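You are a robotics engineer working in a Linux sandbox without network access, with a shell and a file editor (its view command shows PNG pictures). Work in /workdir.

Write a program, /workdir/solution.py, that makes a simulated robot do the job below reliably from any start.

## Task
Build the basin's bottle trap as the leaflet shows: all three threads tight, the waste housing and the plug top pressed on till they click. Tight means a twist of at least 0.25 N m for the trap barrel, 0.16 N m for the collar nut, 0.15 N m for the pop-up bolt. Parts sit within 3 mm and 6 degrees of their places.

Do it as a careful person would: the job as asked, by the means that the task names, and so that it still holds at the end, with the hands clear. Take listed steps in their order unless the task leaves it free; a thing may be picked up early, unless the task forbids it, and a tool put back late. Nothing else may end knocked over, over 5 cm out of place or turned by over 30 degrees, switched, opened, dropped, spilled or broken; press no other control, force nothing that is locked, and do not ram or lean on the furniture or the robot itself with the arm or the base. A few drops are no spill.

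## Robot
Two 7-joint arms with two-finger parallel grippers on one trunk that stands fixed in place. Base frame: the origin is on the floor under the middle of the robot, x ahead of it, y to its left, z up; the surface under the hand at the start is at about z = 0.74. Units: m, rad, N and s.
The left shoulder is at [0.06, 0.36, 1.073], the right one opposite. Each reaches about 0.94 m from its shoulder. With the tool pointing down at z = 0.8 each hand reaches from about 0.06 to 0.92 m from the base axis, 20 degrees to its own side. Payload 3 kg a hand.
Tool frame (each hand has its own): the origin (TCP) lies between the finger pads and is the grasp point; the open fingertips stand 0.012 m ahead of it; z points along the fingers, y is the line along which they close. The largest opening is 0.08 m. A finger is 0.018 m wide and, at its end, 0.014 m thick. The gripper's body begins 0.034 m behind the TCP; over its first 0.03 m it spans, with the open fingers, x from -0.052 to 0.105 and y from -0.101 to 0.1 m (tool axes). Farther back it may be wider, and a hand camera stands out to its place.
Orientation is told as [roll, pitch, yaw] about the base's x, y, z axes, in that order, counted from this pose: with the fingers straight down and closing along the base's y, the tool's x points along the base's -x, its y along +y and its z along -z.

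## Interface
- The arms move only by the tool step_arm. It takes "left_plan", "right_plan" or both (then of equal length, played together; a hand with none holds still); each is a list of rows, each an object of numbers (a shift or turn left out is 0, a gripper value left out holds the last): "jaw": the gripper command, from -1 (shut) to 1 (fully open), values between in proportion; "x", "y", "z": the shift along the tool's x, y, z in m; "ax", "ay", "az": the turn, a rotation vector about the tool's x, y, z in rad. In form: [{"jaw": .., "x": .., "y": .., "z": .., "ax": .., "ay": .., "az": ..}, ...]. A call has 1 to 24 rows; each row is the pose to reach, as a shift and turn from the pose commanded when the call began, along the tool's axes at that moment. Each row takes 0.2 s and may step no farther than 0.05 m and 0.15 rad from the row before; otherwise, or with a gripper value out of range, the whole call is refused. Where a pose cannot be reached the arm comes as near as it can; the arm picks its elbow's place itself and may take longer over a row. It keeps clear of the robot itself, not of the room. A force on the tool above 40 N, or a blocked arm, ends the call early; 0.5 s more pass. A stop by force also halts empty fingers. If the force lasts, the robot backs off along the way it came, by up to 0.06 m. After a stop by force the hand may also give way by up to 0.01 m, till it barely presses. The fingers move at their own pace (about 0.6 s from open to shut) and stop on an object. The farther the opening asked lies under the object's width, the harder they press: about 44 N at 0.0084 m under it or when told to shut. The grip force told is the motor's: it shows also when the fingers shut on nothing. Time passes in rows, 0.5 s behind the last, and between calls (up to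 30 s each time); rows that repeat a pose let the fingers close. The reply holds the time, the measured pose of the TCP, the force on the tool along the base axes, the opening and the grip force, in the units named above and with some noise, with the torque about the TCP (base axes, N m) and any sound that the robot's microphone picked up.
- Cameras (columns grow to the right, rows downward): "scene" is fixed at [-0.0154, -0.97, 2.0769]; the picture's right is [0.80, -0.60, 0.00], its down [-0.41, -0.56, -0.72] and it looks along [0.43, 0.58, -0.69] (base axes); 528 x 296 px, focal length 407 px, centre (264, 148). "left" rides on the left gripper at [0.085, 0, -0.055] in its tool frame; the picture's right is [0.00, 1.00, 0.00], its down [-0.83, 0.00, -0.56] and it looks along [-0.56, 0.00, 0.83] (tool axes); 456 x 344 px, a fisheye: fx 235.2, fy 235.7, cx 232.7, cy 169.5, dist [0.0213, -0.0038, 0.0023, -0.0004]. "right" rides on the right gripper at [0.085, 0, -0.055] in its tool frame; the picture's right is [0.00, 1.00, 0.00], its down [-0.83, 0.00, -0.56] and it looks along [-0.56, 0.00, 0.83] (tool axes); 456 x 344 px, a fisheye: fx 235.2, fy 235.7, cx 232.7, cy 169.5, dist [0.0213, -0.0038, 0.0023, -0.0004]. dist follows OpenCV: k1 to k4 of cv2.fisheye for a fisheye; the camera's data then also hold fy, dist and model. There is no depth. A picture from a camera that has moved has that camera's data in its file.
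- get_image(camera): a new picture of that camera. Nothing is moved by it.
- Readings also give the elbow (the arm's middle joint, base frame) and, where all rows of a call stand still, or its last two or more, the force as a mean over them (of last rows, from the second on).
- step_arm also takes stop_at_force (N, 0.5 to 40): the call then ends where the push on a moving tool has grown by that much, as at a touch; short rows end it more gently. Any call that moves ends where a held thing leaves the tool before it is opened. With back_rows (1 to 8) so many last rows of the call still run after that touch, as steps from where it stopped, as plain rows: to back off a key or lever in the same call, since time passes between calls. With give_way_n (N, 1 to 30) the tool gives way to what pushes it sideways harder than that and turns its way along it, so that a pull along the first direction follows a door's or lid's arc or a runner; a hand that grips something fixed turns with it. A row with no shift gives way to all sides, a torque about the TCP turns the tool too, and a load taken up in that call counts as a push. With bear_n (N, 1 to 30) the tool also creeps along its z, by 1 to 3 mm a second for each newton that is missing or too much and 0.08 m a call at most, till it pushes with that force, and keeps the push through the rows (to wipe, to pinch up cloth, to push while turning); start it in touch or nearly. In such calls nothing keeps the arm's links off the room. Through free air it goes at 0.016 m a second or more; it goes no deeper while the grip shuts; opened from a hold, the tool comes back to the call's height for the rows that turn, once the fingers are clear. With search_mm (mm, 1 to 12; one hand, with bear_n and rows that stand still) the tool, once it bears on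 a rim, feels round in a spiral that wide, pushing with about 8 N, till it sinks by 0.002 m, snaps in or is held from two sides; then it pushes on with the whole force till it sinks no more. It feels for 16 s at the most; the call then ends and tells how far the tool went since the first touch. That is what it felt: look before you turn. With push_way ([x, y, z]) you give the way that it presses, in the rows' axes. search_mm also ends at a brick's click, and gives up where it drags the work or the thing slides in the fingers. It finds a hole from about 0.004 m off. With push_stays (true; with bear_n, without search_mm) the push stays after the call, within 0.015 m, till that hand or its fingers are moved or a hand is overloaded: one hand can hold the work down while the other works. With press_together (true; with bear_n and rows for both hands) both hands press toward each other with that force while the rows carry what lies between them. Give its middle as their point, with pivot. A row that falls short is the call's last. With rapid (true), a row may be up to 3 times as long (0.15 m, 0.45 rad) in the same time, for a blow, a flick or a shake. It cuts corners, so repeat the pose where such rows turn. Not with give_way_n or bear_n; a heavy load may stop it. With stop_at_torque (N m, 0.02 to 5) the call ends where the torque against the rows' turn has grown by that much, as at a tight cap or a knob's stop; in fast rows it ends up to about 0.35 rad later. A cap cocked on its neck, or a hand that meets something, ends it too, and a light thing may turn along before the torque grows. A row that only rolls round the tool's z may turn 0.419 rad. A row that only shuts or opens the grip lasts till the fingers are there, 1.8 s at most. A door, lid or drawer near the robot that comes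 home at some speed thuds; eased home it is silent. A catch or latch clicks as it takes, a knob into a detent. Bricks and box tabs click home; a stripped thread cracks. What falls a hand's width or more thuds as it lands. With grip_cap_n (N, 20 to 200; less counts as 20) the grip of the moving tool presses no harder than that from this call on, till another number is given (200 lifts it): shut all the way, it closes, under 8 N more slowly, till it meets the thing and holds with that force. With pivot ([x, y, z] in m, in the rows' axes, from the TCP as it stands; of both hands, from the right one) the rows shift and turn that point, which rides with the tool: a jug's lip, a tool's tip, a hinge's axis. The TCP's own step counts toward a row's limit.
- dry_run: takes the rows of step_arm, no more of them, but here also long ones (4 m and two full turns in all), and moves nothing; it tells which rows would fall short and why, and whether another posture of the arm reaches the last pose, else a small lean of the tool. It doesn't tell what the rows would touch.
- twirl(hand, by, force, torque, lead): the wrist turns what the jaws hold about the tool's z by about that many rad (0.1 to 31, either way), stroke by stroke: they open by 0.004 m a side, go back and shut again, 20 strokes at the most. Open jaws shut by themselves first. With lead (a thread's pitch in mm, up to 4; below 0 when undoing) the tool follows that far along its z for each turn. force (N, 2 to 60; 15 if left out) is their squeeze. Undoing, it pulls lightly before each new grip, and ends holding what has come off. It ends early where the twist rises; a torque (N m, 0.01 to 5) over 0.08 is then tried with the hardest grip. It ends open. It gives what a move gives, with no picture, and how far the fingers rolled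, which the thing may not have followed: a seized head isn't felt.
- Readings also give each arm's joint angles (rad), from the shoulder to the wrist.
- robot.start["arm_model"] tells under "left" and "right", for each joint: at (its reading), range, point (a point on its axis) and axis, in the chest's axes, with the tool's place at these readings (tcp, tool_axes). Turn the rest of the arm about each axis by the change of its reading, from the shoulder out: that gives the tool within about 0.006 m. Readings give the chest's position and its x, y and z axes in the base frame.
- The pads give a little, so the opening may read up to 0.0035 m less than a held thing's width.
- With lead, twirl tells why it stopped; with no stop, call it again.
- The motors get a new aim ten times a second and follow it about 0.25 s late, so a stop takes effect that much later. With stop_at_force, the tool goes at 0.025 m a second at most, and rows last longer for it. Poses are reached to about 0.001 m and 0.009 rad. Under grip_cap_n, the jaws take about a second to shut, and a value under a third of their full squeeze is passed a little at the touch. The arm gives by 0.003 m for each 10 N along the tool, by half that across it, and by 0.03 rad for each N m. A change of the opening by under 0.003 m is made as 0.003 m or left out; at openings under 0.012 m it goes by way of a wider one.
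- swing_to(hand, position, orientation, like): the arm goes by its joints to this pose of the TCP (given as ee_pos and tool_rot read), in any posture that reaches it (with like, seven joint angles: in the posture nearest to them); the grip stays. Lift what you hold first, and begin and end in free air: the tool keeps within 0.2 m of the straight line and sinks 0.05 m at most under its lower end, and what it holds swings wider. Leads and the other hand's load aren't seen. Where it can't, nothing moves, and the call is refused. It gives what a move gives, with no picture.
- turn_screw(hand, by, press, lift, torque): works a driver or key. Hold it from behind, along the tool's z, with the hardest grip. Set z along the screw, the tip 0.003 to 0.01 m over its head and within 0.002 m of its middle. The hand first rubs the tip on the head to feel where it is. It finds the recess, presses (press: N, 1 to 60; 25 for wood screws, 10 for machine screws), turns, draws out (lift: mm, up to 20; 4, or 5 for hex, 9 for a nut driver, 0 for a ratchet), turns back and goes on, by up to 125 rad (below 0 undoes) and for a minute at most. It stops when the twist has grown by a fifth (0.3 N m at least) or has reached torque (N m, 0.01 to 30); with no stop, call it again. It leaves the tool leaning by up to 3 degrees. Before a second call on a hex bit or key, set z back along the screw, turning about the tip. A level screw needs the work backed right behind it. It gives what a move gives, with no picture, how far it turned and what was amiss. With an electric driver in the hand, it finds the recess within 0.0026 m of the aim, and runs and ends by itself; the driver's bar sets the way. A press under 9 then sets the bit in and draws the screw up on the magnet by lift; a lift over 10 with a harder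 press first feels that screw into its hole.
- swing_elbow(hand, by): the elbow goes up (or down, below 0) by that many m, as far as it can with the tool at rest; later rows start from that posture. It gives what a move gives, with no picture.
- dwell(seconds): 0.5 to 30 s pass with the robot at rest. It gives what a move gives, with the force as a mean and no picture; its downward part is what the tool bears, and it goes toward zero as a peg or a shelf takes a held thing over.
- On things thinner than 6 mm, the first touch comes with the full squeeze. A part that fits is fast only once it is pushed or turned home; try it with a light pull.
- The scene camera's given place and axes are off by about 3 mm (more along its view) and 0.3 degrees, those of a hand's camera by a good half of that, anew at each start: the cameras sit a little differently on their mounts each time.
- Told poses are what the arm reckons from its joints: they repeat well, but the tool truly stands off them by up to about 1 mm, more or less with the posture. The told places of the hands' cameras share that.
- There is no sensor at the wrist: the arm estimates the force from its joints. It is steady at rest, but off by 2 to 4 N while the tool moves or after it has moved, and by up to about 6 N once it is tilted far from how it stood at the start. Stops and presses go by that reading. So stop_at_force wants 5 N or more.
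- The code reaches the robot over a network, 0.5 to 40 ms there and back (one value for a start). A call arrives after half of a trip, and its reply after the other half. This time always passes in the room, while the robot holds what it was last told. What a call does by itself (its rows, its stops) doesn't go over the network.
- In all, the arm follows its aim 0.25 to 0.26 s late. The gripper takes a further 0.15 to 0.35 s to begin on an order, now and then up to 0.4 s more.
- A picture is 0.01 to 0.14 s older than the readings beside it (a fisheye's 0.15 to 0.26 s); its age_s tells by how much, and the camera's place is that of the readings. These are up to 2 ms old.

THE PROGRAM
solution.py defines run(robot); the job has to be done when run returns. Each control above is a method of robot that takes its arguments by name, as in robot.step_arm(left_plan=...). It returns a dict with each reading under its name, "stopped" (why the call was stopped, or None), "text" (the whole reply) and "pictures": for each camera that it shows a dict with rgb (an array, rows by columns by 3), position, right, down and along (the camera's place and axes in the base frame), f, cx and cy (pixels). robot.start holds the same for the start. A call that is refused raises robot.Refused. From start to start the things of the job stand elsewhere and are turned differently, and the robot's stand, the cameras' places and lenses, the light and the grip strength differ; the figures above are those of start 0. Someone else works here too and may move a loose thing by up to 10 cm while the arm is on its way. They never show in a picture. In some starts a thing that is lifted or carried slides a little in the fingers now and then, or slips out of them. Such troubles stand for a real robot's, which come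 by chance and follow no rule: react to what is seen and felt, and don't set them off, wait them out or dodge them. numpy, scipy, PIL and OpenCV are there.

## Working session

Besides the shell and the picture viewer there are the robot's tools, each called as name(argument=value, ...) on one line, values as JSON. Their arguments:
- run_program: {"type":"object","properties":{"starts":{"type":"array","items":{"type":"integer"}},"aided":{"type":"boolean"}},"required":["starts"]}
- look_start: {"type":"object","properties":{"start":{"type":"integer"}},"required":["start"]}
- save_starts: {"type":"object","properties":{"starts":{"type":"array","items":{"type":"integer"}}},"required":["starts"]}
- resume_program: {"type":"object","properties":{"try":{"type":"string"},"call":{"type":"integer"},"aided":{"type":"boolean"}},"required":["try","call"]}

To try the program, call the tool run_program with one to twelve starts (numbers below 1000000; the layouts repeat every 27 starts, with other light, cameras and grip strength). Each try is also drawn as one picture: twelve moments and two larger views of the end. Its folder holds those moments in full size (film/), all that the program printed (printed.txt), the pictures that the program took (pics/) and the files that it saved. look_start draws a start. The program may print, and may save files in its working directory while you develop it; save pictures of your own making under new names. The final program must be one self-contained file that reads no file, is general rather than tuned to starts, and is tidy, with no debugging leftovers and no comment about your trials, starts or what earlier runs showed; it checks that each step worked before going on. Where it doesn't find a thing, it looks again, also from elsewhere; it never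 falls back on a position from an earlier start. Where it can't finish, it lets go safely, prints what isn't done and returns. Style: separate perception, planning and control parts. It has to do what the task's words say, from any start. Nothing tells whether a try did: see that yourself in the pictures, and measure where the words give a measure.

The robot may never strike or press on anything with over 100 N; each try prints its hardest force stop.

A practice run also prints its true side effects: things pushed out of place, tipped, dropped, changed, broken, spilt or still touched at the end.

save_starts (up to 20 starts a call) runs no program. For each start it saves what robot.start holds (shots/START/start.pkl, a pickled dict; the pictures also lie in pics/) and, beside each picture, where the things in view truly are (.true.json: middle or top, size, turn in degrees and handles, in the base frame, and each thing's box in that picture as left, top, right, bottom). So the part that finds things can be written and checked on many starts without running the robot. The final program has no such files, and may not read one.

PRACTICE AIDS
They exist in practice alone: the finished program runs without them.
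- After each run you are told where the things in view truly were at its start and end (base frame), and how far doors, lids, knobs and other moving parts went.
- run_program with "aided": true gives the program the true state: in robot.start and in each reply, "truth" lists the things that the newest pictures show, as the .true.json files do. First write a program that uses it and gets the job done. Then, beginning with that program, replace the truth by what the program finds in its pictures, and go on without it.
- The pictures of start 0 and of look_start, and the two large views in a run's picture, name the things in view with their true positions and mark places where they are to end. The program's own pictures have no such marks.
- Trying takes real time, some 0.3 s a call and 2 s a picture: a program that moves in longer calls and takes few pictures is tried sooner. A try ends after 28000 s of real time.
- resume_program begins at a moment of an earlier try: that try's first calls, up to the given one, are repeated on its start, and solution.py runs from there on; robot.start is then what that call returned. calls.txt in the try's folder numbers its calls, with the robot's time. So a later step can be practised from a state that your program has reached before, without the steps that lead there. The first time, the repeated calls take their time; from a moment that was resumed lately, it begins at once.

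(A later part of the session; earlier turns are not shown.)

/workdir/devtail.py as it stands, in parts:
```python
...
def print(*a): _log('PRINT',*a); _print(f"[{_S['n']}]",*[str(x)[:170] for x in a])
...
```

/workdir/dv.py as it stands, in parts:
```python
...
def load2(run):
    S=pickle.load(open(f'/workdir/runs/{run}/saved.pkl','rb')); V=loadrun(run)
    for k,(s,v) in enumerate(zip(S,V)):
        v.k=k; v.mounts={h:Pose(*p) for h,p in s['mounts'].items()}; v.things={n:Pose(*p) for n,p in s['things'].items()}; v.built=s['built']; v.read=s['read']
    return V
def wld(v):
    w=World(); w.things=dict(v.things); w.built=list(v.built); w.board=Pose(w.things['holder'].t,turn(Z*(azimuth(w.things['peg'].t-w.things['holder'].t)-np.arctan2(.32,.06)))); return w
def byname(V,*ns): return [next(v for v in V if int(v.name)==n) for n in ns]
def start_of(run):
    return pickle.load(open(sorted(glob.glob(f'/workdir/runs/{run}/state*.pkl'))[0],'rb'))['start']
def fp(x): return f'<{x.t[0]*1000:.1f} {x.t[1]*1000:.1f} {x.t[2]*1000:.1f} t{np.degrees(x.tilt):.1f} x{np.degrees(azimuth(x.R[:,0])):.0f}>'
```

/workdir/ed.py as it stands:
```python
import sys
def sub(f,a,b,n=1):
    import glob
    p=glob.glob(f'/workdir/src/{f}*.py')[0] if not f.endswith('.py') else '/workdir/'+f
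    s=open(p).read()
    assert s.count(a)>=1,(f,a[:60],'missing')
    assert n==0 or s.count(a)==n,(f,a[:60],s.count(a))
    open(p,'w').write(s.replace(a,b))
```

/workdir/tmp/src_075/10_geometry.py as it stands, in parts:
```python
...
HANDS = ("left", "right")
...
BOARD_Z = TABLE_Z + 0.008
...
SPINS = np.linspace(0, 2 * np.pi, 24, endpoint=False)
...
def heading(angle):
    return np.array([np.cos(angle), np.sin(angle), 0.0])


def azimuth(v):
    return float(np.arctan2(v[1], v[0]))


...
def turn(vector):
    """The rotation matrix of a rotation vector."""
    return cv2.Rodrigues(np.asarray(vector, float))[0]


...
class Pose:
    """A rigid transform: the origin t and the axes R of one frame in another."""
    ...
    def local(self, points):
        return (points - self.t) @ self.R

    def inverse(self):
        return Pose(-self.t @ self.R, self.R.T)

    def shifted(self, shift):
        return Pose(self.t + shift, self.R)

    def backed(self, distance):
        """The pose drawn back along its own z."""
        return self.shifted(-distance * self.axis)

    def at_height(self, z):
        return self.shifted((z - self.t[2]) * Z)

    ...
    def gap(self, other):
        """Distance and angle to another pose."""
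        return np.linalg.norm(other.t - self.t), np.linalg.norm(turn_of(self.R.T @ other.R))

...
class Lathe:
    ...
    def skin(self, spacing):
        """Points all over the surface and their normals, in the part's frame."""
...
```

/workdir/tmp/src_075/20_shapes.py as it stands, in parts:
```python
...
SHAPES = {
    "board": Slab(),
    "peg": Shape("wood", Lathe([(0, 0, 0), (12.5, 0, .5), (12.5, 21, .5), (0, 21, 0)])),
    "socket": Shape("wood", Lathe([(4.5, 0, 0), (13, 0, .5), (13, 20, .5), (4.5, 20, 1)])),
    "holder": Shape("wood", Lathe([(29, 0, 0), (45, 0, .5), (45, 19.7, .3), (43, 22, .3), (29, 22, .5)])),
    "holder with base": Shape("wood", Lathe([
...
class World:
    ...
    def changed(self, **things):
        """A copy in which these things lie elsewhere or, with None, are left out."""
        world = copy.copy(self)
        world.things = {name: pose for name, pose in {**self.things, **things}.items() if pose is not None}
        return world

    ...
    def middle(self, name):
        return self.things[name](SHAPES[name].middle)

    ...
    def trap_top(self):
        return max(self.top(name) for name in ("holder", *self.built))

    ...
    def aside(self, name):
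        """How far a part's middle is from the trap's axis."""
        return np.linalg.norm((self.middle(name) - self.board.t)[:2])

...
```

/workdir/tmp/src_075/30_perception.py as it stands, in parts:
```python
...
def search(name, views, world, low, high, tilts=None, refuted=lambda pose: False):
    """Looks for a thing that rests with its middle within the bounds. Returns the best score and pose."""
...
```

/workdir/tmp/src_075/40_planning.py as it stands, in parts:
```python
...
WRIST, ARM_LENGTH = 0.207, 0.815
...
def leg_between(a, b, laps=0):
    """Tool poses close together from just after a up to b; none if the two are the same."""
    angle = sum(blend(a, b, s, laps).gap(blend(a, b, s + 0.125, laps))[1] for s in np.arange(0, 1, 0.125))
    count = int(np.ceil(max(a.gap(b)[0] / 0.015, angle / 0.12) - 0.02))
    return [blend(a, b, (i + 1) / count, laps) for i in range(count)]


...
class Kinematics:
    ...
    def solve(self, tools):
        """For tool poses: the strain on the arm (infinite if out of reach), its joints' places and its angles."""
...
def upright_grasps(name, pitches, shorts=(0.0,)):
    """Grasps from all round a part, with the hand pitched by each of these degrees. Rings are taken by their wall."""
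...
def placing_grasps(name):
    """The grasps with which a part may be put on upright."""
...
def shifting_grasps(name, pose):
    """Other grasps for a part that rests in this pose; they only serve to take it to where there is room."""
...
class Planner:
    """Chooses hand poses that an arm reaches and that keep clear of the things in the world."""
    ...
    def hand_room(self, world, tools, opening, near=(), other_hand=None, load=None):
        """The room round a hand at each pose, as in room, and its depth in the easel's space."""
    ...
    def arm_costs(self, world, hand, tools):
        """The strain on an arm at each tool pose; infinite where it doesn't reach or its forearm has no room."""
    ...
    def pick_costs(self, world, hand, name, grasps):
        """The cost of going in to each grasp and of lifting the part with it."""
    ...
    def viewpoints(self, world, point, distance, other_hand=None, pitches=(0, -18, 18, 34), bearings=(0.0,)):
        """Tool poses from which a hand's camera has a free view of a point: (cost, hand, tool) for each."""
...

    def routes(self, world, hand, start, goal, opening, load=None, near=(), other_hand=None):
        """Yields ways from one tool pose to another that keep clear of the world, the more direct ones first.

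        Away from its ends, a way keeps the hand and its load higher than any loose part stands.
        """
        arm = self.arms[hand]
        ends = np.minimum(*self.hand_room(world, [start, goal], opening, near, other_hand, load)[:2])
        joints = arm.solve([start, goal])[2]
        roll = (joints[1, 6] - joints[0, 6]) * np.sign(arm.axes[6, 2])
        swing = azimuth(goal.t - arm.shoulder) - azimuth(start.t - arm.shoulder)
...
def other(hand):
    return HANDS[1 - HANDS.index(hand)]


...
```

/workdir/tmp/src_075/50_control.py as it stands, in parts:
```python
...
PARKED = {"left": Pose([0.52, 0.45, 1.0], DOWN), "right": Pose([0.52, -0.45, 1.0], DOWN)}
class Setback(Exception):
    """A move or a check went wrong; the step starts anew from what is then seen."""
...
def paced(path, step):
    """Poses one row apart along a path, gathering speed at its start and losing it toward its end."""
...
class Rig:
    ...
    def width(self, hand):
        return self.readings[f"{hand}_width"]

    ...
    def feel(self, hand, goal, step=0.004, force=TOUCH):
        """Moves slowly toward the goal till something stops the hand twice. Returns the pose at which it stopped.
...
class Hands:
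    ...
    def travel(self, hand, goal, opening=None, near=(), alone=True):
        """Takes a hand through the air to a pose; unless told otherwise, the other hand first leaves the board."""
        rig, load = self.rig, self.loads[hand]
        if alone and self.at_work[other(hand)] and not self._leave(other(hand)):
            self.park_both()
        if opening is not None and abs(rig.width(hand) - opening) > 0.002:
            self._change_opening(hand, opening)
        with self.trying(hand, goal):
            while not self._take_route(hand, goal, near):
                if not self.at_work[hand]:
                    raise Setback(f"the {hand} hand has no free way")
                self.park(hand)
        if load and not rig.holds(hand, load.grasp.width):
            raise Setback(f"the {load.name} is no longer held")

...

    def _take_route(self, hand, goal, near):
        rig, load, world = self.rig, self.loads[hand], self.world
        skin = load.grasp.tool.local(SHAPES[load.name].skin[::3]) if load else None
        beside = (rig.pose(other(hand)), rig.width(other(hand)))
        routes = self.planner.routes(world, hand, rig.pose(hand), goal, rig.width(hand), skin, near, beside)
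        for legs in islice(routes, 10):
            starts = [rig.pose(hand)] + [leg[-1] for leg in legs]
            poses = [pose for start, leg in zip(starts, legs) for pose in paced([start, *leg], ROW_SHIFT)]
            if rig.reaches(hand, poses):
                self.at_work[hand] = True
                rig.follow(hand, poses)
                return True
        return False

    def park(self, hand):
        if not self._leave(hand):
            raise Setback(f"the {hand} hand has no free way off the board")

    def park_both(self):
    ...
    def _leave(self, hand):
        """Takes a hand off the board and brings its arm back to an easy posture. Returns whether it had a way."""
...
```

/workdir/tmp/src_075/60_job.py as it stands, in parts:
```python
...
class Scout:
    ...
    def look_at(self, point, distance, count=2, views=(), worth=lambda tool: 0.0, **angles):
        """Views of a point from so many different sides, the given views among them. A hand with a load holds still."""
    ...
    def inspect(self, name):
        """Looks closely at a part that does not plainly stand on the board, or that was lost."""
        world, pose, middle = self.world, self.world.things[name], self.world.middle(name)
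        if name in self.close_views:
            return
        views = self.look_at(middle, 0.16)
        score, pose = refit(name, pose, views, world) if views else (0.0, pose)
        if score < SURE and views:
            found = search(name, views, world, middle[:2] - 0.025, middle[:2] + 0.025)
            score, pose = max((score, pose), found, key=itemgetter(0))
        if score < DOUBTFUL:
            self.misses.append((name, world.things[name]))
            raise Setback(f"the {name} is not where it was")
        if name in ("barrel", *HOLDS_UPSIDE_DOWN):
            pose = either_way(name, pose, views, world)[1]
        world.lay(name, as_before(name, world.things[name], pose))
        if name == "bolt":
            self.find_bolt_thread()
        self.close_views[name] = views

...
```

```bash
cd /workdir; sed -n 252,302p src/40_planning.py; sed -n 328,403p src/40_planning.py
```

```text
def longest_run(flags):
    """The indices of the longest run of true flags round a circle."""
    n, best = len(flags), []
    for first in range(n):
        length = next((k for k in range(n) if not flags[(first + k) % n]), n)
        if length > len(best):
            best = [(first + k) % n for k in range(length)]
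    return best


class Planner:
    """Chooses hand poses that an arm reaches and that keep clear of the things in the world."""

    def __init__(self, start):
        chest = Pose(start["chest position"], np.array(start["chest axes"], float).T)
        self.arms = {hand: Kinematics(start["arm_model"][hand], chest) for hand in HANDS}
        self.shunned = []

    def setbacks(self, hand, way):
        """How often the hand has had a setback at or near a pose of this way."""
        return sum(any((np.array(tool.gap(pose)) < (0.02, 0.3)).all() for pose in way)
                   for each, tool in self.shunned if each == hand)

    @staticmethod
    def room(world, points, radii, near=(), other_hand=None):
        """For rows of balls: their least distance from the floor and the things named near, and from all else."""
        tight = (points[..., 2] - radii - world.floor(points, 0.001)).min(axis=1)
        wide = np.full(len(points), 0.05)
        low, high = points.min(axis=(0, 1)), points.max(axis=(0, 1))
        for name, pose in world.things.items():
            shape, middle = SHAPES[name], world.middle(name)
            if np.linalg.norm(middle - np.clip(middle, low, high)) < shape.bound + 0.09:
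                ray = points - middle
                rows, cols = np.nonzero(np.einsum("...i,...i", ray, ray) < (shape.bound + 0.025 + radii) ** 2)
                distance = shape.distance(pose.local(points[rows, cols])) - radii[cols]
                np.minimum.at(tight if name in near else wide, rows, distance + 0.0008 * (name in near))
        if other_hand:
            wide = np.minimum(wide, (hand_distance(points, *other_hand) - radii).min(axis=1) - 0.002)
        return tight, wide

    @staticmethod
    def easel_depth(world, points, radii):
        """How far rows of balls reach into the space behind the board in which the leaflet's easel may stand."""
        if world.board is None:
            return np.zeros(len(points))
        x, y, z = np.moveaxis(world.board.local(points), 2, 0)
        depth = np.minimum.reduce([x - 0.14 - 0.3 * z, y + 0.35, 0.14 - y, 0.275 - z]) + radii
        return np.maximum(depth.max(axis=1), 0)

    def hand_room(self, world, tools, opening, near=(), other_hand=None, load=None):
            if len(alive):
                tight, wide, easel = self.hand_room(world, [ways[i][k] for i in alive], opening, near, other_hand)
                here = 3 * np.maximum(1 - wide / 0.014, 0) ** 2 + 80 * easel - 500 * np.minimum(tight, 0)
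                here[(np.minimum(tight, wide) < -slack) | (easel > 0.075)] = np.inf
                cost[alive] = np.maximum(cost[alive], here)
        for k in {0, len(ways[0]) - 1} if ways else ():
            alive = np.flatnonzero(np.isfinite(cost))
            if len(alive):
                cost[alive] += self.arm_costs(world, hand, [ways[i][k] for i in alive]) / 2
        return cost + [4 * self.setbacks(hand, way) for way in ways]

    def pick_costs(self, world, hand, name, grasps):
        """The cost of going in to each grasp and of lifting the part with it."""
        pose, cost = world.things[name], np.full(len(grasps), np.inf)
        tools = [pose @ grasp.tool for grasp in grasps]
        for opening in {grasp.opening for grasp in grasps}:
            chosen = [i for i, g in enumerate(grasps) if g.opening == opening and tools[i].axis[2] < -0.55]
            ways = [[tools[i], tools[i].shifted(0.03 * Z), *map(tools[i].backed, (0.005, 0.011, 0.02, HOVER))]
                    for i in chosen]
            near = [name, *world.built] if name in world.built else [name]
            cost[chosen] = self.costs(world.changed(**{name: None}), hand, ways, opening, near)
            own = [i for i in chosen if np.isfinite(cost[i])]
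            if own:
                alone = world.changed(**dict.fromkeys(set(world.things) - {name}))
                cost[own] += np.where(self.hand_room(alone, [tools[i] for i in own], opening, near)[0] < 0, np.inf, 0)
        return cost + [grasp.cost + 0.6 * between(tool.axis, -Z) for grasp, tool in zip(grasps, tools)]

    def put_costs(self, world, hand, name, grasp, targets, slack=0.0):
        """The cost of coming down to each of the part's target poses, letting go and drawing back."""
        tools = [target @ grasp.tool for target in targets]
        rise = max(STEPS[name].entry + BOARD_Z - targets[0].t[2], 0) if world.is_at_trap(targets[0]) else 0
        ways = [[tool, tool.backed(0.025), tool.backed(HOVER), tool.shifted((rise + 0.04) * Z)] for tool in tools]
        return self.costs(world.changed(**{name: None}), hand, ways, release_opening(grasp), world.built, slack=slack)

    def carry(self, world, name, grasps, targets):
        """The cheapest way for one hand to take a part to one of the targets; None if there is none."""
        best = None
        for hand in HANDS if targets else ():
            picks, kinds = self.pick_costs(world, hand, name, grasps), {}
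            for i in np.argsort(picks):
                if not np.isfinite(picks[i]) or len(kinds) >= 10 or (best and picks[i] > best.cost):
                    break
                grasp = grasps[i]
                kind = (round(grasp.tool.R[2, 0], 2), round(grasp.tool.R[2, 1], 2), round(grasp.tool.t[2], 3),
                        np.sign(np.round(grasp.tool.t @ grasp.tool.R[:, 1], 3)))
                if kind in kinds:
                    continue
                kinds[kind] = puts = self.put_costs(world, hand, name, grasp, targets)
                if np.isfinite(puts.min()) and (best is None or picks[i] + puts.min() < best.cost):
                    best = Carry(picks[i] + puts.min(), hand, grasp, targets)
        return best

    def free_spots(self, world, name, count=4):
        """Places on the board with room round them, in easy reach and away from the trap; the best first."""
        local = lattice([0.015 * X, 0.015 * Y], (6, 21))
        spots = world.board(local)
        room = np.minimum.reduce([
            *(np.linalg.norm((spots[:, None] - pose(SHAPES[thing].skin[::9]))[..., :2], axis=2).min(axis=1)
              for thing, pose in world.others(name)),
            *(np.linalg.norm(np.maximum(np.abs(local[:, :2] - at) - RAILS_HALF, 0), axis=1) + 0.01 for at in RAILS),
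            np.linalg.norm(local[:, :2] - DISC, axis=1) - 0.005,
            (BOARD_HALF - np.abs(local[:, :2])).min(axis=1) + 0.02])
        reach = np.min([np.linalg.norm((spots - arm.shoulder)[:, :2], axis=1) for arm in self.arms.values()], axis=0)
        merit = (np.minimum(room, SHAPES[name].bound + 0.03) - 0.5 * np.maximum(reach - 0.72, 0)
                 - np.maximum(0.14 - np.linalg.norm(local, axis=1), 0) - 0.03 * np.linalg.norm(local, axis=1))
        if name in world.things:
            merit -= np.maximum(0.06 - np.linalg.norm((spots - world.middle(name))[:, :2], axis=1), 0)
        merit[room < SHAPES[name].radius + 0.012] = -np.inf
        chosen = []
        while len(chosen) < count and np.isfinite(merit.max()):
            chosen.append(spots[merit.argmax()])
            merit[np.linalg.norm(spots - chosen[-1], axis=1) < 0.07] = -np.inf
        return chosen

    def resting_targets(self, world, name, R):
        """Poses with the attitude R, spun about the vertical, in which a part rests on a free spot of the board."""
```

```bash
cd /workdir; cat > tmp/b4.py <<'E'
import sys; sys.path.insert(0,"/workdir")
from dv import *
run='075_start533'; V=load2(run); v=V[-1]; print(v.name,fp(v.tool)); w=wld(v); pl=Planner(start_of(run)); print({k:fp(p) for k,p in w.things.items()})
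held=v.tool.inverse()@Pose([0.6398,-0.049,0.7775]); skin=held(SHAPES['nut'].skin[::3])
beside=(PARKED['left'],0.08)
for z in np.arange(0,0.2,0.015):
    p=v.tool.shifted(z*Z); print(round(z,3),np.round(np.ravel(pl.hand_room(w,[p],0.049,(),beside,skin)),4),np.round(np.ravel(pl.hand_room(w,[p],0.049,(),beside,None)),4))
print(len(list(pl.routes(w,'right',v.tool,PARKED['right'],0.049,skin,(),beside))))
run='075_start530'; V=load2(run); v=byname(V,425)[0]; w=wld(v); pl=Planner(start_of(run)); w.things['washer']=Pose([0.871,0.012,BOARD_Z]); print({k:fp(p) for k,p in w.things.items()})
for d in (0.16,0.2,0.25): print(d,len(pl.viewpoints(w,w.middle('washer'),d)))
for f in (pl.to_trap,pl.to_free_spot):
    c=f(w,name='washer'); print(c and (c.cost,c.hand,fp(w.things['washer']@c.grasp.tool)))
E
python tmp/b4.py
```

```text
372 <638.6 -48.6 803.2 t154.1 x-45>
{'holder': '<741.1 -30.1 748.0 t0.0 x0>', 'peg': '<801.5 289.8 748.0 t0.0 x0>', 'socket': '<670.7 -345.0 748.0 t0.0 x0>', 'base': '<741.1 -30.1 748.0 t0.0 x-0>', 'gasket': '<672.9 -253.4 756.6 t0.0 x0>', 'bolt': '<739.2 -309.2 758.8 t89.5 x124>', 'housing': '<767.0 -161.3 748.0 t0.0 x0>', 'flange': '<658.6 -164.5 748.0 t0.0 x0>', 'plug': '<757.3 -403.4 746.8 t30.6 x93>', 'sieve': '<741.1 -30.1 752.4 t0.0 x-0>', 'seal': '<741.1 -30.1 790.4 t0.0 x-0>', 'barrel': '<741.4 -30.1 794.9 t0.6 x-163>', 'tube': '<741.1 -29.9 809.9 t0.0 x0>', 'washer': '<740.2 -30.9 867.0 t0.1 x-0>'}
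0.0 [0.0295 0.0109 0.    ] [0.0395 0.0109 0.    ]
0.015 [0.0445 0.0078 0.    ] [0.0545 0.0078 0.    ]
0.03 [0.0595 0.0016 0.    ] [0.0695 0.0016 0.    ]
0.045 [0.0745 0.0036 0.    ] [0.0845 0.0036 0.    ]
0.06 [0.0895 0.0127 0.    ] [0.0995 0.0127 0.    ]
0.075 [0.1045 0.0171 0.    ] [0.1145 0.0245 0.    ]
0.09 [0.1195 0.0259 0.    ] [0.1295 0.0356 0.    ]
0.105 [0.1345 0.0428 0.    ] [0.1445 0.0428 0.    ]
0.12 [0.1495 0.05   0.    ] [0.1595 0.05   0.    ]
0.135 [0.1645 0.05   0.    ] [0.1745 0.05   0.    ]
0.15 [0.1795 0.05   0.    ] [0.1895 0.05   0.    ]
0.165 [0.1945 0.05   0.    ] [0.2045 0.05   0.    ]
0.18 [0.2095 0.05   0.    ] [0.2195 0.05   0.    ]
0.195 [0.2245 0.05   0.    ] [0.2345 0.05   0.    ]
0
{'holder': '<790.7 -31.1 748.0 t0.0 x0>', 'peg': '<852.0 288.7 748.0 t0.0 x0>', 'socket': '<719.5 -345.8 748.0 t0.0 x0>', 'base': '<790.2 -30.7 748.0 t0.4 x-0>', 'gasket': '<720.8 -255.3 756.6 t0.0 x-0>', 'bolt': '<782.9 -435.1 744.4 t65.9 x-76>', 'nut': '<685.5 23.9 748.0 t0.0 x0>', 'flange': '<832.6 -269.0 748.0 t0.0 x-0>', 'plug': '<697.9 -407.7 745.0 t24.1 x90>', 'housing': '<701.1 179.8 748.0 t0.0 x180>', 'sieve': '<790.7 -29.1 752.3 t0.1 x0>', 'seal': '<789.3 -30.1 790.3 t0.2 x-0>', 'barrel': '<791.0 -29.6 795.0 t0.6 x-18>', 'tube': '<789.0 -30.7 810.0 t0.5 x0>', 'washer': '<871.0 12.0 748.0 t0.0 x0>'}
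0.16 0
0.2 1
0.25 8
None
None
```

```bash
cd /workdir; sed -n 1,70p src/40_planning.py; sed -n 148,180p src/40_planning.py; cat > tmp/b5.py <<'E'
import sys; sys.path.insert(0,"/workdir")
from dv import *
import time as T
run='075_start530'; V=load2(run); v=byname(V,425)[0]; w=wld(v); pl=Planner(start_of(run)); w.things['washer']=Pose([0.871,0.012,BOARD_Z])
def best(w):
    g=placing_grasps('washer')+shifting_grasps('washer',w.things['washer'])
    out=[]
    for h in HANDS:
        c=pl.pick_costs(w,h,'washer',g); out.append((h,round(float(c.min()),1),fp(w.things['washer']@g[c.argmin()].tool) if np.isfinite(c.min()) else ''))
    return out
print('as is',best(w))
for a in (60,120,180,-120,-70):
    print('outlet',a,best(w.changed(barrel=Pose(w.things['barrel'].t,turn(np.radians(a)*Z)))))
print('no tube',best(w.changed(tube=None)))
print('no tube, outlet 180',best(w.changed(tube=None,barrel=Pose(w.things['barrel'].t,turn(np.pi*Z)))))
print('no trap',best(w.changed(tube=None,barrel=None,sieve=None)))
E
python tmp/b5.py
```

```text
# ======================================================================
# Planning
# ======================================================================

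DOWN = np.diag([-1.0, 1.0, -1.0])
HOVER, SIDE_HOVER, OVER_TRAP, OVERSHOOT = 0.05, 0.075, 0.022, 0.004
# The wrist lies so far behind the TCP, and can be at most so far from the shoulder.
WRIST, ARM_LENGTH = 0.207, 0.815
CAMERA = Pose([0.085, 0, -0.055], axes_from([-0.56, 0, 0.83], Y))
BODY_BOXES = [(-0.019, 0.019, -0.101, 0.101, -0.06, -0.034), (-0.03, 0.03, -0.101, 0.101, -0.1, -0.06),
              (-0.052, -0.028, -0.016, 0.016, -0.075, -0.04), (0.03, 0.08, -0.01, 0.01, -0.095, -0.068),
              (0.078, 0.105, -0.013, 0.013, -0.08, -0.048)]
FINGER_BOXES = [(-0.009, 0.009, 0.0, 0.014, -0.007, 0.012), (-0.009, 0.009, 0.001, 0.02, -0.02, -0.007),
                (-0.009, 0.009, 0.003, 0.028, -0.034, -0.02)]

# How a hand holds a part: the tool's pose in the part's frame, the width held and the opening on the way in.
Grasp = namedtuple("Grasp", "tool width opening cost")
Carry = namedtuple("Carry", "cost hand grasp targets")
# A clockwise sweep of a hand round an upright part; first is the tool's pose at its start, from the part's foot.
Sweep = namedtuple("Sweep", "cost hand first angle")
# How one hand holds the trap, lifted so far, while the other twists a part on it.
Counter = namedtuple("Counter", "cost hand grasp lift sweep")


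def box_skin(boxes, spacing):
    points = []
    for box in boxes:
        ticks = [np.linspace(a, b, int(np.ceil((b - a) / spacing)) + 1) for a, b in np.reshape(box, (3, 2))]
        grid = np.stack(np.meshgrid(*ticks, indexing="ij"), axis=-1)
        outer = np.ones(grid.shape[:3], bool)
        outer[1:-1, 1:-1, 1:-1] = False
        points.append(grid[outer])
    return np.concatenate(points)


BODY_SKIN, FINGER_SKIN = box_skin(BODY_BOXES, 0.011), box_skin(FINGER_BOXES, 0.005)


def hand_probes(opening, load=None):
    """Balls that cover a hand, its wrist and its load: their centres in the tool frame and their radii."""
    finger = FINGER_SKIN + opening / 2 * Y
    wrist = np.outer(np.arange(-0.125, -0.25, -0.025), Z)
    groups = [(finger, 0.001), (finger * (1, -1, 1), 0.001), (BODY_SKIN, 0.004), (wrist, 0.05)]
    groups += [] if load is None else [(load, 0.0)]
    return np.concatenate([g for g, _ in groups]), np.concatenate([np.full(len(g), radius) for g, radius in groups])


def hand_distance(points, tool, opening):
    """The distance of points from a hand."""
    p = tool.local(points)
    p[..., 1] = np.abs(p[..., 1])
    fingers = np.array(FINGER_BOXES) + opening / 2 * np.array([0, 0, 1, 1, 0, 0])
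    nearest = np.hypot(np.maximum(np.hypot(p[..., 0], p[..., 1]) - 0.05, 0), np.maximum(p[..., 2] + 0.1, 0))
    for box in np.r_[BODY_BOXES, fingers]:
        nearest = np.minimum(nearest, np.linalg.norm(p - np.clip(p, box[::2], box[1::2]), axis=-1))
    return nearest


def pointing(spin, pitch=0.0):
    """Tool axes with the fingers down and the camera toward the spin's heading, then pitched toward the camera."""
    return turn((spin + np.pi) * Z) @ DOWN @ turn(pitch * Y)


def lean_and_spin(R):
    """Tool axes as the lean of the fingers from straight down, a rotation vector, and the spin before it."""
    lean = unit(np.cross(-Z, R[:, 2])) * between(-Z, R[:, 2])
    return lean, azimuth(turn(-lean) @ R[:, 0])

        strain = (np.maximum(1 - room / 0.5, 0) ** 2).sum(axis=1) * 4 + 0.3 * joints[:, 2] ** 2
        strain[(np.linalg.norm(error, axis=1) > 0.001) | (room.min(axis=1) < 0.1)] = np.inf
        return strain, places, joints


def grasp_at(centre, spin, pitch, width, gap, short=0.0, cost=0.0):
    """A grasp with the pads' middle at the centre, or so much short of it."""
    tool = Pose(centre, pointing(spin, pitch)).backed(PAD_CENTRE + short)
    return Grasp(tool, width, min(width + 2 * gap, 0.08), cost)


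def top_grasp(name, spin, pitch, gap=0.006, short=0.0):
    """A grasp at the height at which a part can be held as it is put into the trap."""
    width, lowest = HOLDS[name]
    centre = (lowest + PAD_HALF * (abs(np.cos(pitch)) + abs(np.sin(pitch))) - short * np.cos(pitch)) * Z
    cost = 1.2 * abs(pitch) + 150 * short + (0.006 - gap) * 200 + (pitch < -0.6)
    return grasp_at(centre, spin, pitch, width, gap, short, cost)


def upright_grasps(name, pitches, shorts=(0.0,)):
    """Grasps from all round a part, with the hand pitched by each of these degrees. Rings are taken by their wall."""
    if name not in RINGS:
        return [top_grasp(name, *choice) for choice in product(SPINS, np.radians(pitches), (0.006, 0.0032), shorts)]
    grasps, offset = [], SHAPES[name].radius - HOLDS[name][0] / 2
    for spin, pitch, side in product(SPINS, np.radians(pitches), (-1, 1)):
        grasp = top_grasp(name, spin, pitch, 0.0052)
        deeper = min(PAD_HALF * abs(np.sin(pitch)), HOLDS[name][1] - 0.0015)
        shift = side * offset * grasp.tool.R[:, 1] - deeper * Z
        grasps.append(grasp._replace(tool=grasp.tool.shifted(shift), cost=7 * abs(pitch)))
    return grasps


def placing_grasps(name):
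as is [('left', inf, ''), ('right', inf, '')]
outlet 60 [('left', inf, ''), ('right', inf, '')]
outlet 120 [('left', inf, ''), ('right', inf, '')]
outlet 180 [('left', inf, ''), ('right', inf, '')]
outlet -120 [('left', inf, ''), ('right', inf, '')]
outlet -70 [('left', inf, ''), ('right', inf, '')]
no tube [('left', inf, ''), ('right', inf, '')]
no tube, outlet 180 [('left', inf, ''), ('right', inf, '')]
no trap [('left', inf, ''), ('right', inf, '')]
```

```bash
cd /workdir; sed -n 111,147p src/40_planning.py; cat > tmp/b6.py <<'E'
import sys; sys.path.insert(0,"/workdir")
from dv import *
run='075_start530'; V=load2(run); v=byname(V,425)[0]; w=wld(v); pl=Planner(start_of(run)); P=Pose([0.871,0.012,BOARD_Z]); w.things.pop('washer',None)
for h in HANDS:
  for pitch in (21,32,42,52,60,-21,-32,-42,-52):
    g=upright_grasps('washer',(pitch,)); T=[P@x.tool for x in g]
    reach=np.array([np.linalg.norm(t.backed(WRIST).t-pl.arms[h].shoulder) for t in T])
    ok=reach<ARM_LENGTH
    if not ok.any(): print(h,pitch,'reach',reach.min().round(3)); continue
    T=[t for t,o in zip(T,ok) if o]; ti,wi,ea=pl.hand_room(w,T,g[0].opening); ac=pl.arm_costs(w,h,T); st=pl.arms[h].solve(T)[0]
    print(h,pitch,len(T),'tight',ti.max().round(4),[(int(np.degrees(azimuth(t.axis))),int(a*1000),int(b*1000),round(float(c),1),round(float(s),1)) for t,a,b,c,s in zip(T,wi,ea,ac,st) if a>-0.004])
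E
python tmp/b6.py
```

```text
class Kinematics:
    """An arm's joints, from the model that the robot tells."""

    def __init__(self, model, chest):
        self.home = np.array(model["at"])
        self.low, self.high = np.array(model["range"]).T
        self.points, self.axes = chest(np.array(model["point"])), unit(np.array(model["axis"]) @ chest.R.T)
        self.tool = chest @ Pose(model["tcp"], Rotation.from_matrix(np.array(model["tool_axes"]).T).as_matrix())
        self.shoulder = self.points[0]

    def chain(self, joints):
        """For rows of joint angles: the tool's place and axes, and each joint's place and axis."""
        R, t = np.tile(np.eye(3), (len(joints), 1, 1)), np.zeros((len(joints), 3))
        places, axes = [], []
        for point, axis, angle in zip(self.points, self.axes, (joints - self.home).T):
            places.append(R @ point + t), axes.append(R @ axis)
            R = R @ Rotation.from_rotvec(np.outer(angle, axis)).as_matrix()
            t = places[-1] - R @ point
        return R @ self.tool.t + t, R @ self.tool.R, np.stack(places, axis=1), np.stack(axes, axis=1)

    def solve(self, tools):
        """For tool poses: the strain on the arm (infinite if out of reach), its joints' places and its angles."""
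        goal_t, goal_R = np.array([p.t for p in tools]), np.array([p.R for p in tools])
        joints = np.tile(self.home, (len(tools), 1))
        spins = np.array([lean_and_spin(R)[1] for R in goal_R]) - lean_and_spin(self.tool.R)[1]
        joints[:, 6] += wrap(spins) * np.sign(self.axes[6, 2])
        low, high = np.r_[self.low[:3], 0.55, self.low[4:6], -99], np.r_[self.high[:6], 99]
        for _ in range(36):
            t, R, places, axes = self.chain(joints)
            error = np.c_[goal_t - t, 0.3 * Rotation.from_matrix(goal_R @ R.transpose(0, 2, 1)).as_rotvec()]
            J = np.concatenate([np.cross(axes, t[:, None] - places), 0.3 * axes], axis=2)
            step = (J @ np.linalg.solve(J.transpose(0, 2, 1) @ J + 2e-4 * np.eye(6), error[..., None]))[..., 0]
            joints = np.clip(joints + step / np.maximum(np.abs(step).max(axis=1, keepdims=True) / 0.25, 1), low, high)
        middle = (self.low[6] + self.high[6]) / 2
        joints[:, 6] = middle + wrap(joints[:, 6] - middle)
        room = np.minimum(joints - self.low, self.high - joints)
        room[:, 3] = np.minimum(room[:, 3], joints[:, 3] - 0.6)
left 21 3 tight 0.0005 []
left 32 11 tight 0.0005 []
left 42 14 tight 0.0005 [(-75, -3, 6, inf, inf)]
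left 52 14 tight -0.0044 [(-75, 3, 7, inf, inf)]
left 60 14 tight -0.0137 [(-75, 4, 9, inf, inf)]
left -21 3 tight 0.0005 []
left -32 11 tight -0.0025 []
left -42 14 tight -0.0221 [(-75, -3, 6, inf, inf)]
left -52 14 tight -0.0412 [(-75, 3, 7, inf, inf)]
right 21 reach 0.824
right 32 10 tight 0.0005 []
right 42 12 tight 0.0005 []
right 52 14 tight -0.0044 []
right 60 14 tight -0.0137 []
right -21 reach 0.824
right -32 10 tight -0.0025 []
right -42 12 tight -0.0221 []
right -52 14 tight -0.0412 []
```

```bash
cd /workdir; python - <<'E'
import sys; sys.path.insert(0,'/workdir')
from ed import sub
sub('60','''        views = self.look_at(middle, 0.16)
        score, pose = refit''','''        views = self.look_at(middle, 0.16) or self.look_at(middle, 0.24)
        score, pose = refit''')
sub('40','''    def routes(self, world, hand, start, goal, opening, load=None, near=(), other_hand=None):
''','''    def way_up(self, world, start, opening, load, other_hand):
        """The step aside and the rise that leave a hemmed-in hand the most room; none if it is above the things."""
        def room(corners):
            path = [pose for a, b in pairwise([start, *corners]) for pose in leg_between(a, b)] or [start]
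            return np.min(self.hand_room(world, path, opening, (), other_hand, load)[:2])

        level = max(world.trap_top(), BOARD_Z + 0.1) + 0.05
        if start.t[2] > level - 0.01:
            return []
        asides = [start] + [start.shifted(far * heading(spin)) for far in (0.012, 0.03) for spin in SPINS[::2]]
        best = max(([aside, aside.at_height(level)] for aside in asides), key=room)
        return best if room(best) > min(room([]) - 0.002, 0.002) else []

    def routes(self, world, hand, start, goal, opening, load=None, near=(), other_hand=None):
''')
sub('50','''                    raise Setback(f"the {hand} hand has no free way")
                self.park(hand)
''','''                    raise Setback(f"the {hand} hand has no free way")
                if not (load and self._climb(hand)):
                    self.park(hand)
''')
sub('50','''    def _take_route(self, hand, goal, near):
        rig, load, world = self.rig, self.loads[hand], self.world
        skin = load.grasp.tool.local(SHAPES[load.name].skin[::3]) if load else None
        beside = (rig.pose(other(hand)), rig.width(other(hand)))
        routes = self.planner.routes(world, hand, rig.pose(hand), goal, rig.width(hand), skin, near, beside)
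''','''    def _bulk(self, hand):
        """What moves with a hand and what stands beside it: its load's skin, and the other hand's pose and opening."""
        rig, load = self.rig, self.loads[hand]
        skin = load.grasp.tool.local(SHAPES[load.name].skin[::3]) if load else None
        return skin, (rig.pose(other(hand)), rig.width(other(hand)))

    def _climb(self, hand):
        """Feels a hemmed-in hand up out of the things. Returns whether it got there."""
        rig = self.rig
        way = self.planner.way_up(self.world, rig.pose(hand), rig.width(hand), *self._bulk(hand))
        return bool(way) and all(rig.feel(hand, goal, 0.008).gap(goal)[0] < 0.005 for goal in way)

    def _take_route(self, hand, goal, near):
        rig, (skin, beside) = self.rig, self._bulk(hand)
        routes = self.planner.routes(self.world, hand, rig.pose(hand), goal, rig.width(hand), skin, near, beside)
''')
sub('50','''        if not self._leave(hand):
            raise Setback(f"the {hand} hand has no free way off the board")
''','''        if not (self._leave(hand) or self._climb(hand) and self._leave(hand)):
            raise Setback(f"the {hand} hand has no free way off the board")
''')
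E
awk 'length>120' src/*.py; grep -n "def trap_top" -A4 src/20_shapes.py
cat > tmp/b7.py <<'E'
import sys; sys.path.insert(0,"/workdir")
from dv import *
import time as T
run='075_start533'; V=load2(run); v=V[-1]; w=wld(v); pl=Planner(start_of(run))
held=v.tool.inverse()@Pose([0.6398,-0.049,0.7775]); skin=held(SHAPES['nut'].skin[::3]); beside=(PARKED['left'],0.08)
t=T.time(); way=pl.way_up(w,v.tool,0.049,skin,beside); print(fp(v.tool),[fp(p) for p in way],T.time()-t)
print(next(pl.routes(w,'right',way[-1],Pose([0.74,-0.0304,0.9556],turn(np.radians(46)*Z)@v.tool.R),0.049,skin,w.built,beside),None) is not None)
print(paced([v.tool,v.tool],0.008))
E
python tmp/b7.py
python - <<'E'
import glob,re
n=0
for f in sorted(glob.glob('/workdir/runs/0[5-7]*_start*/log.txt')):
    L=[re.sub(' +',' ',l) for l in open(f).read().split('\n')]
    for i,l in enumerate(L[:-2]):
        m=re.search(r' travel (\w+) <[^>]*>$',l.rstrip())
        if m and f'_leave {m[1]}' in L[i+1] and '533' not in f and ('put_on' in L[i-1] or 'set_down' in L[i-1]): print(f.split('/')[3],L[i-1][:50],'|',l[:70])
E
./lg.sh 075_start528 385 400 200 | grep -v '_leave\|swing' | tail -14; ./lg.sh 075_start522 190 206 200 | grep -v '_leave\|swing\|travel' | tail -16
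```

```text
198:    def trap_top(self):
199-        return max(self.top(name) for name in ("holder", *self.built))
200-
201-    def loose(self):
202-        return [name for name in STEPS if name in self.things and name not in self.built]
<638.6 -48.6 803.2 t154.1 x-45> ['<612.6 -33.6 803.2 t154.1 x-45>', '<612.6 -33.6 957.9 t154.1 x-45>'] 0.48981595039367676
True
[<dv.Pose object at 0x7f41ce7f5970>]
051_start283  618 969 set_down right [96] |  618 969 travel right <676.8 -154.8 794.8 t153.8 x165>
056_start304  517 764 put_on left tube [24] |  517 764 travel left <740.5 17.9 975.5 t179.5 x-119>
056_start304  859 1276 set_down right [96] |  859 1276 travel right <674.1 -100.5 791.6 t179.8 x4>
056_start311  726 1078 put_on right gasket [24] |  726 1078 travel right <722.6 88.4 971.8 t158.4 x-136>
056_start312  155 254 put_on left barrel [24] |  155 254 travel left <783.0 -36.2 901.5 t89.7 x-131>
056_start322  417 652 put_on left nut [24] |  417 652 travel left <739.2 -29.9 955.5 t153.6 x-164>
058_start325  677 1064 put_on right bolt [24] |  677 1064 travel right <738.0 -31.3 1008.9 t115.0 x1>
060_start359  687 1071 set_down right [96] |  687 1071 travel right <733.4 -189.3 794.8 t153.9 x134>
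060_start367  702 1057 put_on right gasket [24] |  702 1057 travel right <717.6 -42.5 970.2 t179.6 x-59>
061_start360  490 789 set_down right [96] |  490 789 travel right <650.5 -150.5 863.8 t179.9 x-45>
061_start364  417 669 set_down left [96] |  417 669 travel left <739.3 194.6 865.2 t172.2 x-15>
062_start379  650 1011 put_on right bolt [24] |  650 1011 travel right <732.9 -28.3 1009.0 t115.1 x1>
064_start426  537 855 put_on right housing [24] |  537 855 travel right <739.3 19.1 962.5 t153.8 x105>
064_start443  552 877 put_on right housing [24] |  552 877 travel right <739.6 -31.1 961.8 t163.6 x-106>
064_start447  243 368 set_down right |  243 368 travel right <691.9 153.3 794.3 t138.2 x-15>
071_start460  749 1182 put_on right bolt [24] |  749 1182 travel right <738.0 -31.0 1004.9 t90.9 x1>
071_start466  659 1004 set_down right [96] |  659 1004 travel right <674.8 -99.7 791.5 t180.0 x-175>
071_start479  383 596 put_on left nut [24] |  383 596 travel left <738.7 -30.3 955.1 t153.8 x-1>
075_start514  692 1090 put_on right bolt [24] |  692 1090 travel right <736.5 -30.5 1004.9 t90.6 x5>
 387 677 travel left <850.4 220.6 859.9 t165.0 x150> 0.0152 (washer)
 391 682 refit washer <882.0 222.1 747.9 t0.0 x-0>  -> (0.791 <881.8 221.9 747.9 t0.0 x0>) mid[0.8818, 0.2219, 0.7513] TRUTH [0.881, 0.222, 0.751] t0 y-136.0 
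 391 682 travel left <861.6 214.1 811.6 t165.0 x150> 0.0152 (washer)
 394 684 refit washer <881.8 221.9 747.9 t0.0 x0>  -> (0.8071 <881.5 222.3 747.9 t0.0 x-0>) mid[0.8815, 0.2223, 0.7513] TRUTH [0.881, 0.222, 0.751] t0 y-136.0 
 394 684 take left washer G<-9.3 -14.5 15.4 t165.0 x150>w0.0048
 397 690 feel left <872.3 207.8 763.3 t165.0 x150> -> <872.3 208.1 763.4 t164.9 x150> at<872.3 208.1 763.4 t164.9 x150> F[2.4, -0.1, -2.4] 
 398 691 STOPPED stopped in row 1 (left hand): the force on the tool passed its limit at 40 N (the readings are from after the stop); the commanded pose is now the measured one
 398 691 PRINT While fitting the washer: stopped in row 1 (left hand): the force on the tool passed its limit at 40 N (the readings are from after the stop); the commanded pose is now the measured one
 398 691 recover
 398 691 let_go left 0.0124 0.04
 400 694 relocate washer <881.5 222.3 747.9 t0.0 x-0>
 400 694 find washer <881.5 222.3 747.9 t0.0 x-0>
 400 694 look_at [0.8815, 0.2223, 0.778] 0.25
 400 694 travel left <828.6 236.4 930.2 t180.0 x165> 0.08
 196 345 fit_held barrel <-58.0 0.4 47.9 t128.0 x-81>  -> (0.4119 <-58.5 0.3 47.5 t127.9 x-81>) d[-0.0005, -0.0001, -0.0003] a0.003 mid[0.7296, -0.0155, 0.8687] TRUTH [0.73, -0.014, 0.86] t2 y123.0 
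 196 345 aim_at base  ((barrel <739.4 -30.1 831.3 t0.1 x74>) (barrel <738.0 -31.0 832.8 t0.6 x120>)) -> False <739.1 -30.4 747.6 t0.5 x-0>TRUTH [0.74, -0.03, 0.776] t0 y-90.0 
 196 345 lower left <738.3 -31.1 876.4 t127.9 x45> 0.003 0.0018
 199 354 feel left <738.3 -31.1 882.4 t127.9 x45> -> <737.9 -31.8 885.6 t127.8 x45> at<737.9 -31.8 885.6 t127.8 x45> F[-2.9, 0.9, 1.5] 
 199 354 PRINT While fitting the barrel: something is in the part's way
 199 354 recover
 201 355 look_at [0.7396, -0.0304, 0.8685] 0.19 2 
 201 355 settle base <739.1 -30.4 747.6 t0.5 x-0> 1 -> 0.2503 TRUTH [0.74, -0.029, 0.798] t0 y-92.0
 201 355 settle base <739.1 -30.4 769.9 t0.5 x-0> 1 -> 0.4114 TRUTH [0.74, -0.029, 0.798] t0 y-92.0
 201 355 sees_taker_risen left 0.0223 -> True 
 202 358 feel left <737.9 -31.8 885.6 t127.8 x45> -> <737.7 -32.0 885.8 t127.8 x45> at<737.7 -32.0 885.8 t127.8 x45> F[-4.9, 2.9, -0.8] 
 202 358 let_go left 0.049
 204 361 PRINT While fitting the barrel: the barrel is stuck on the trap
 204 361 recover
 204 361 relocate barrel <739.1 -31.0 810.4 t0.1 x120>
 204 361 look_at [0.7395, -0.0301, 0.873] 0.16 3 ()
```

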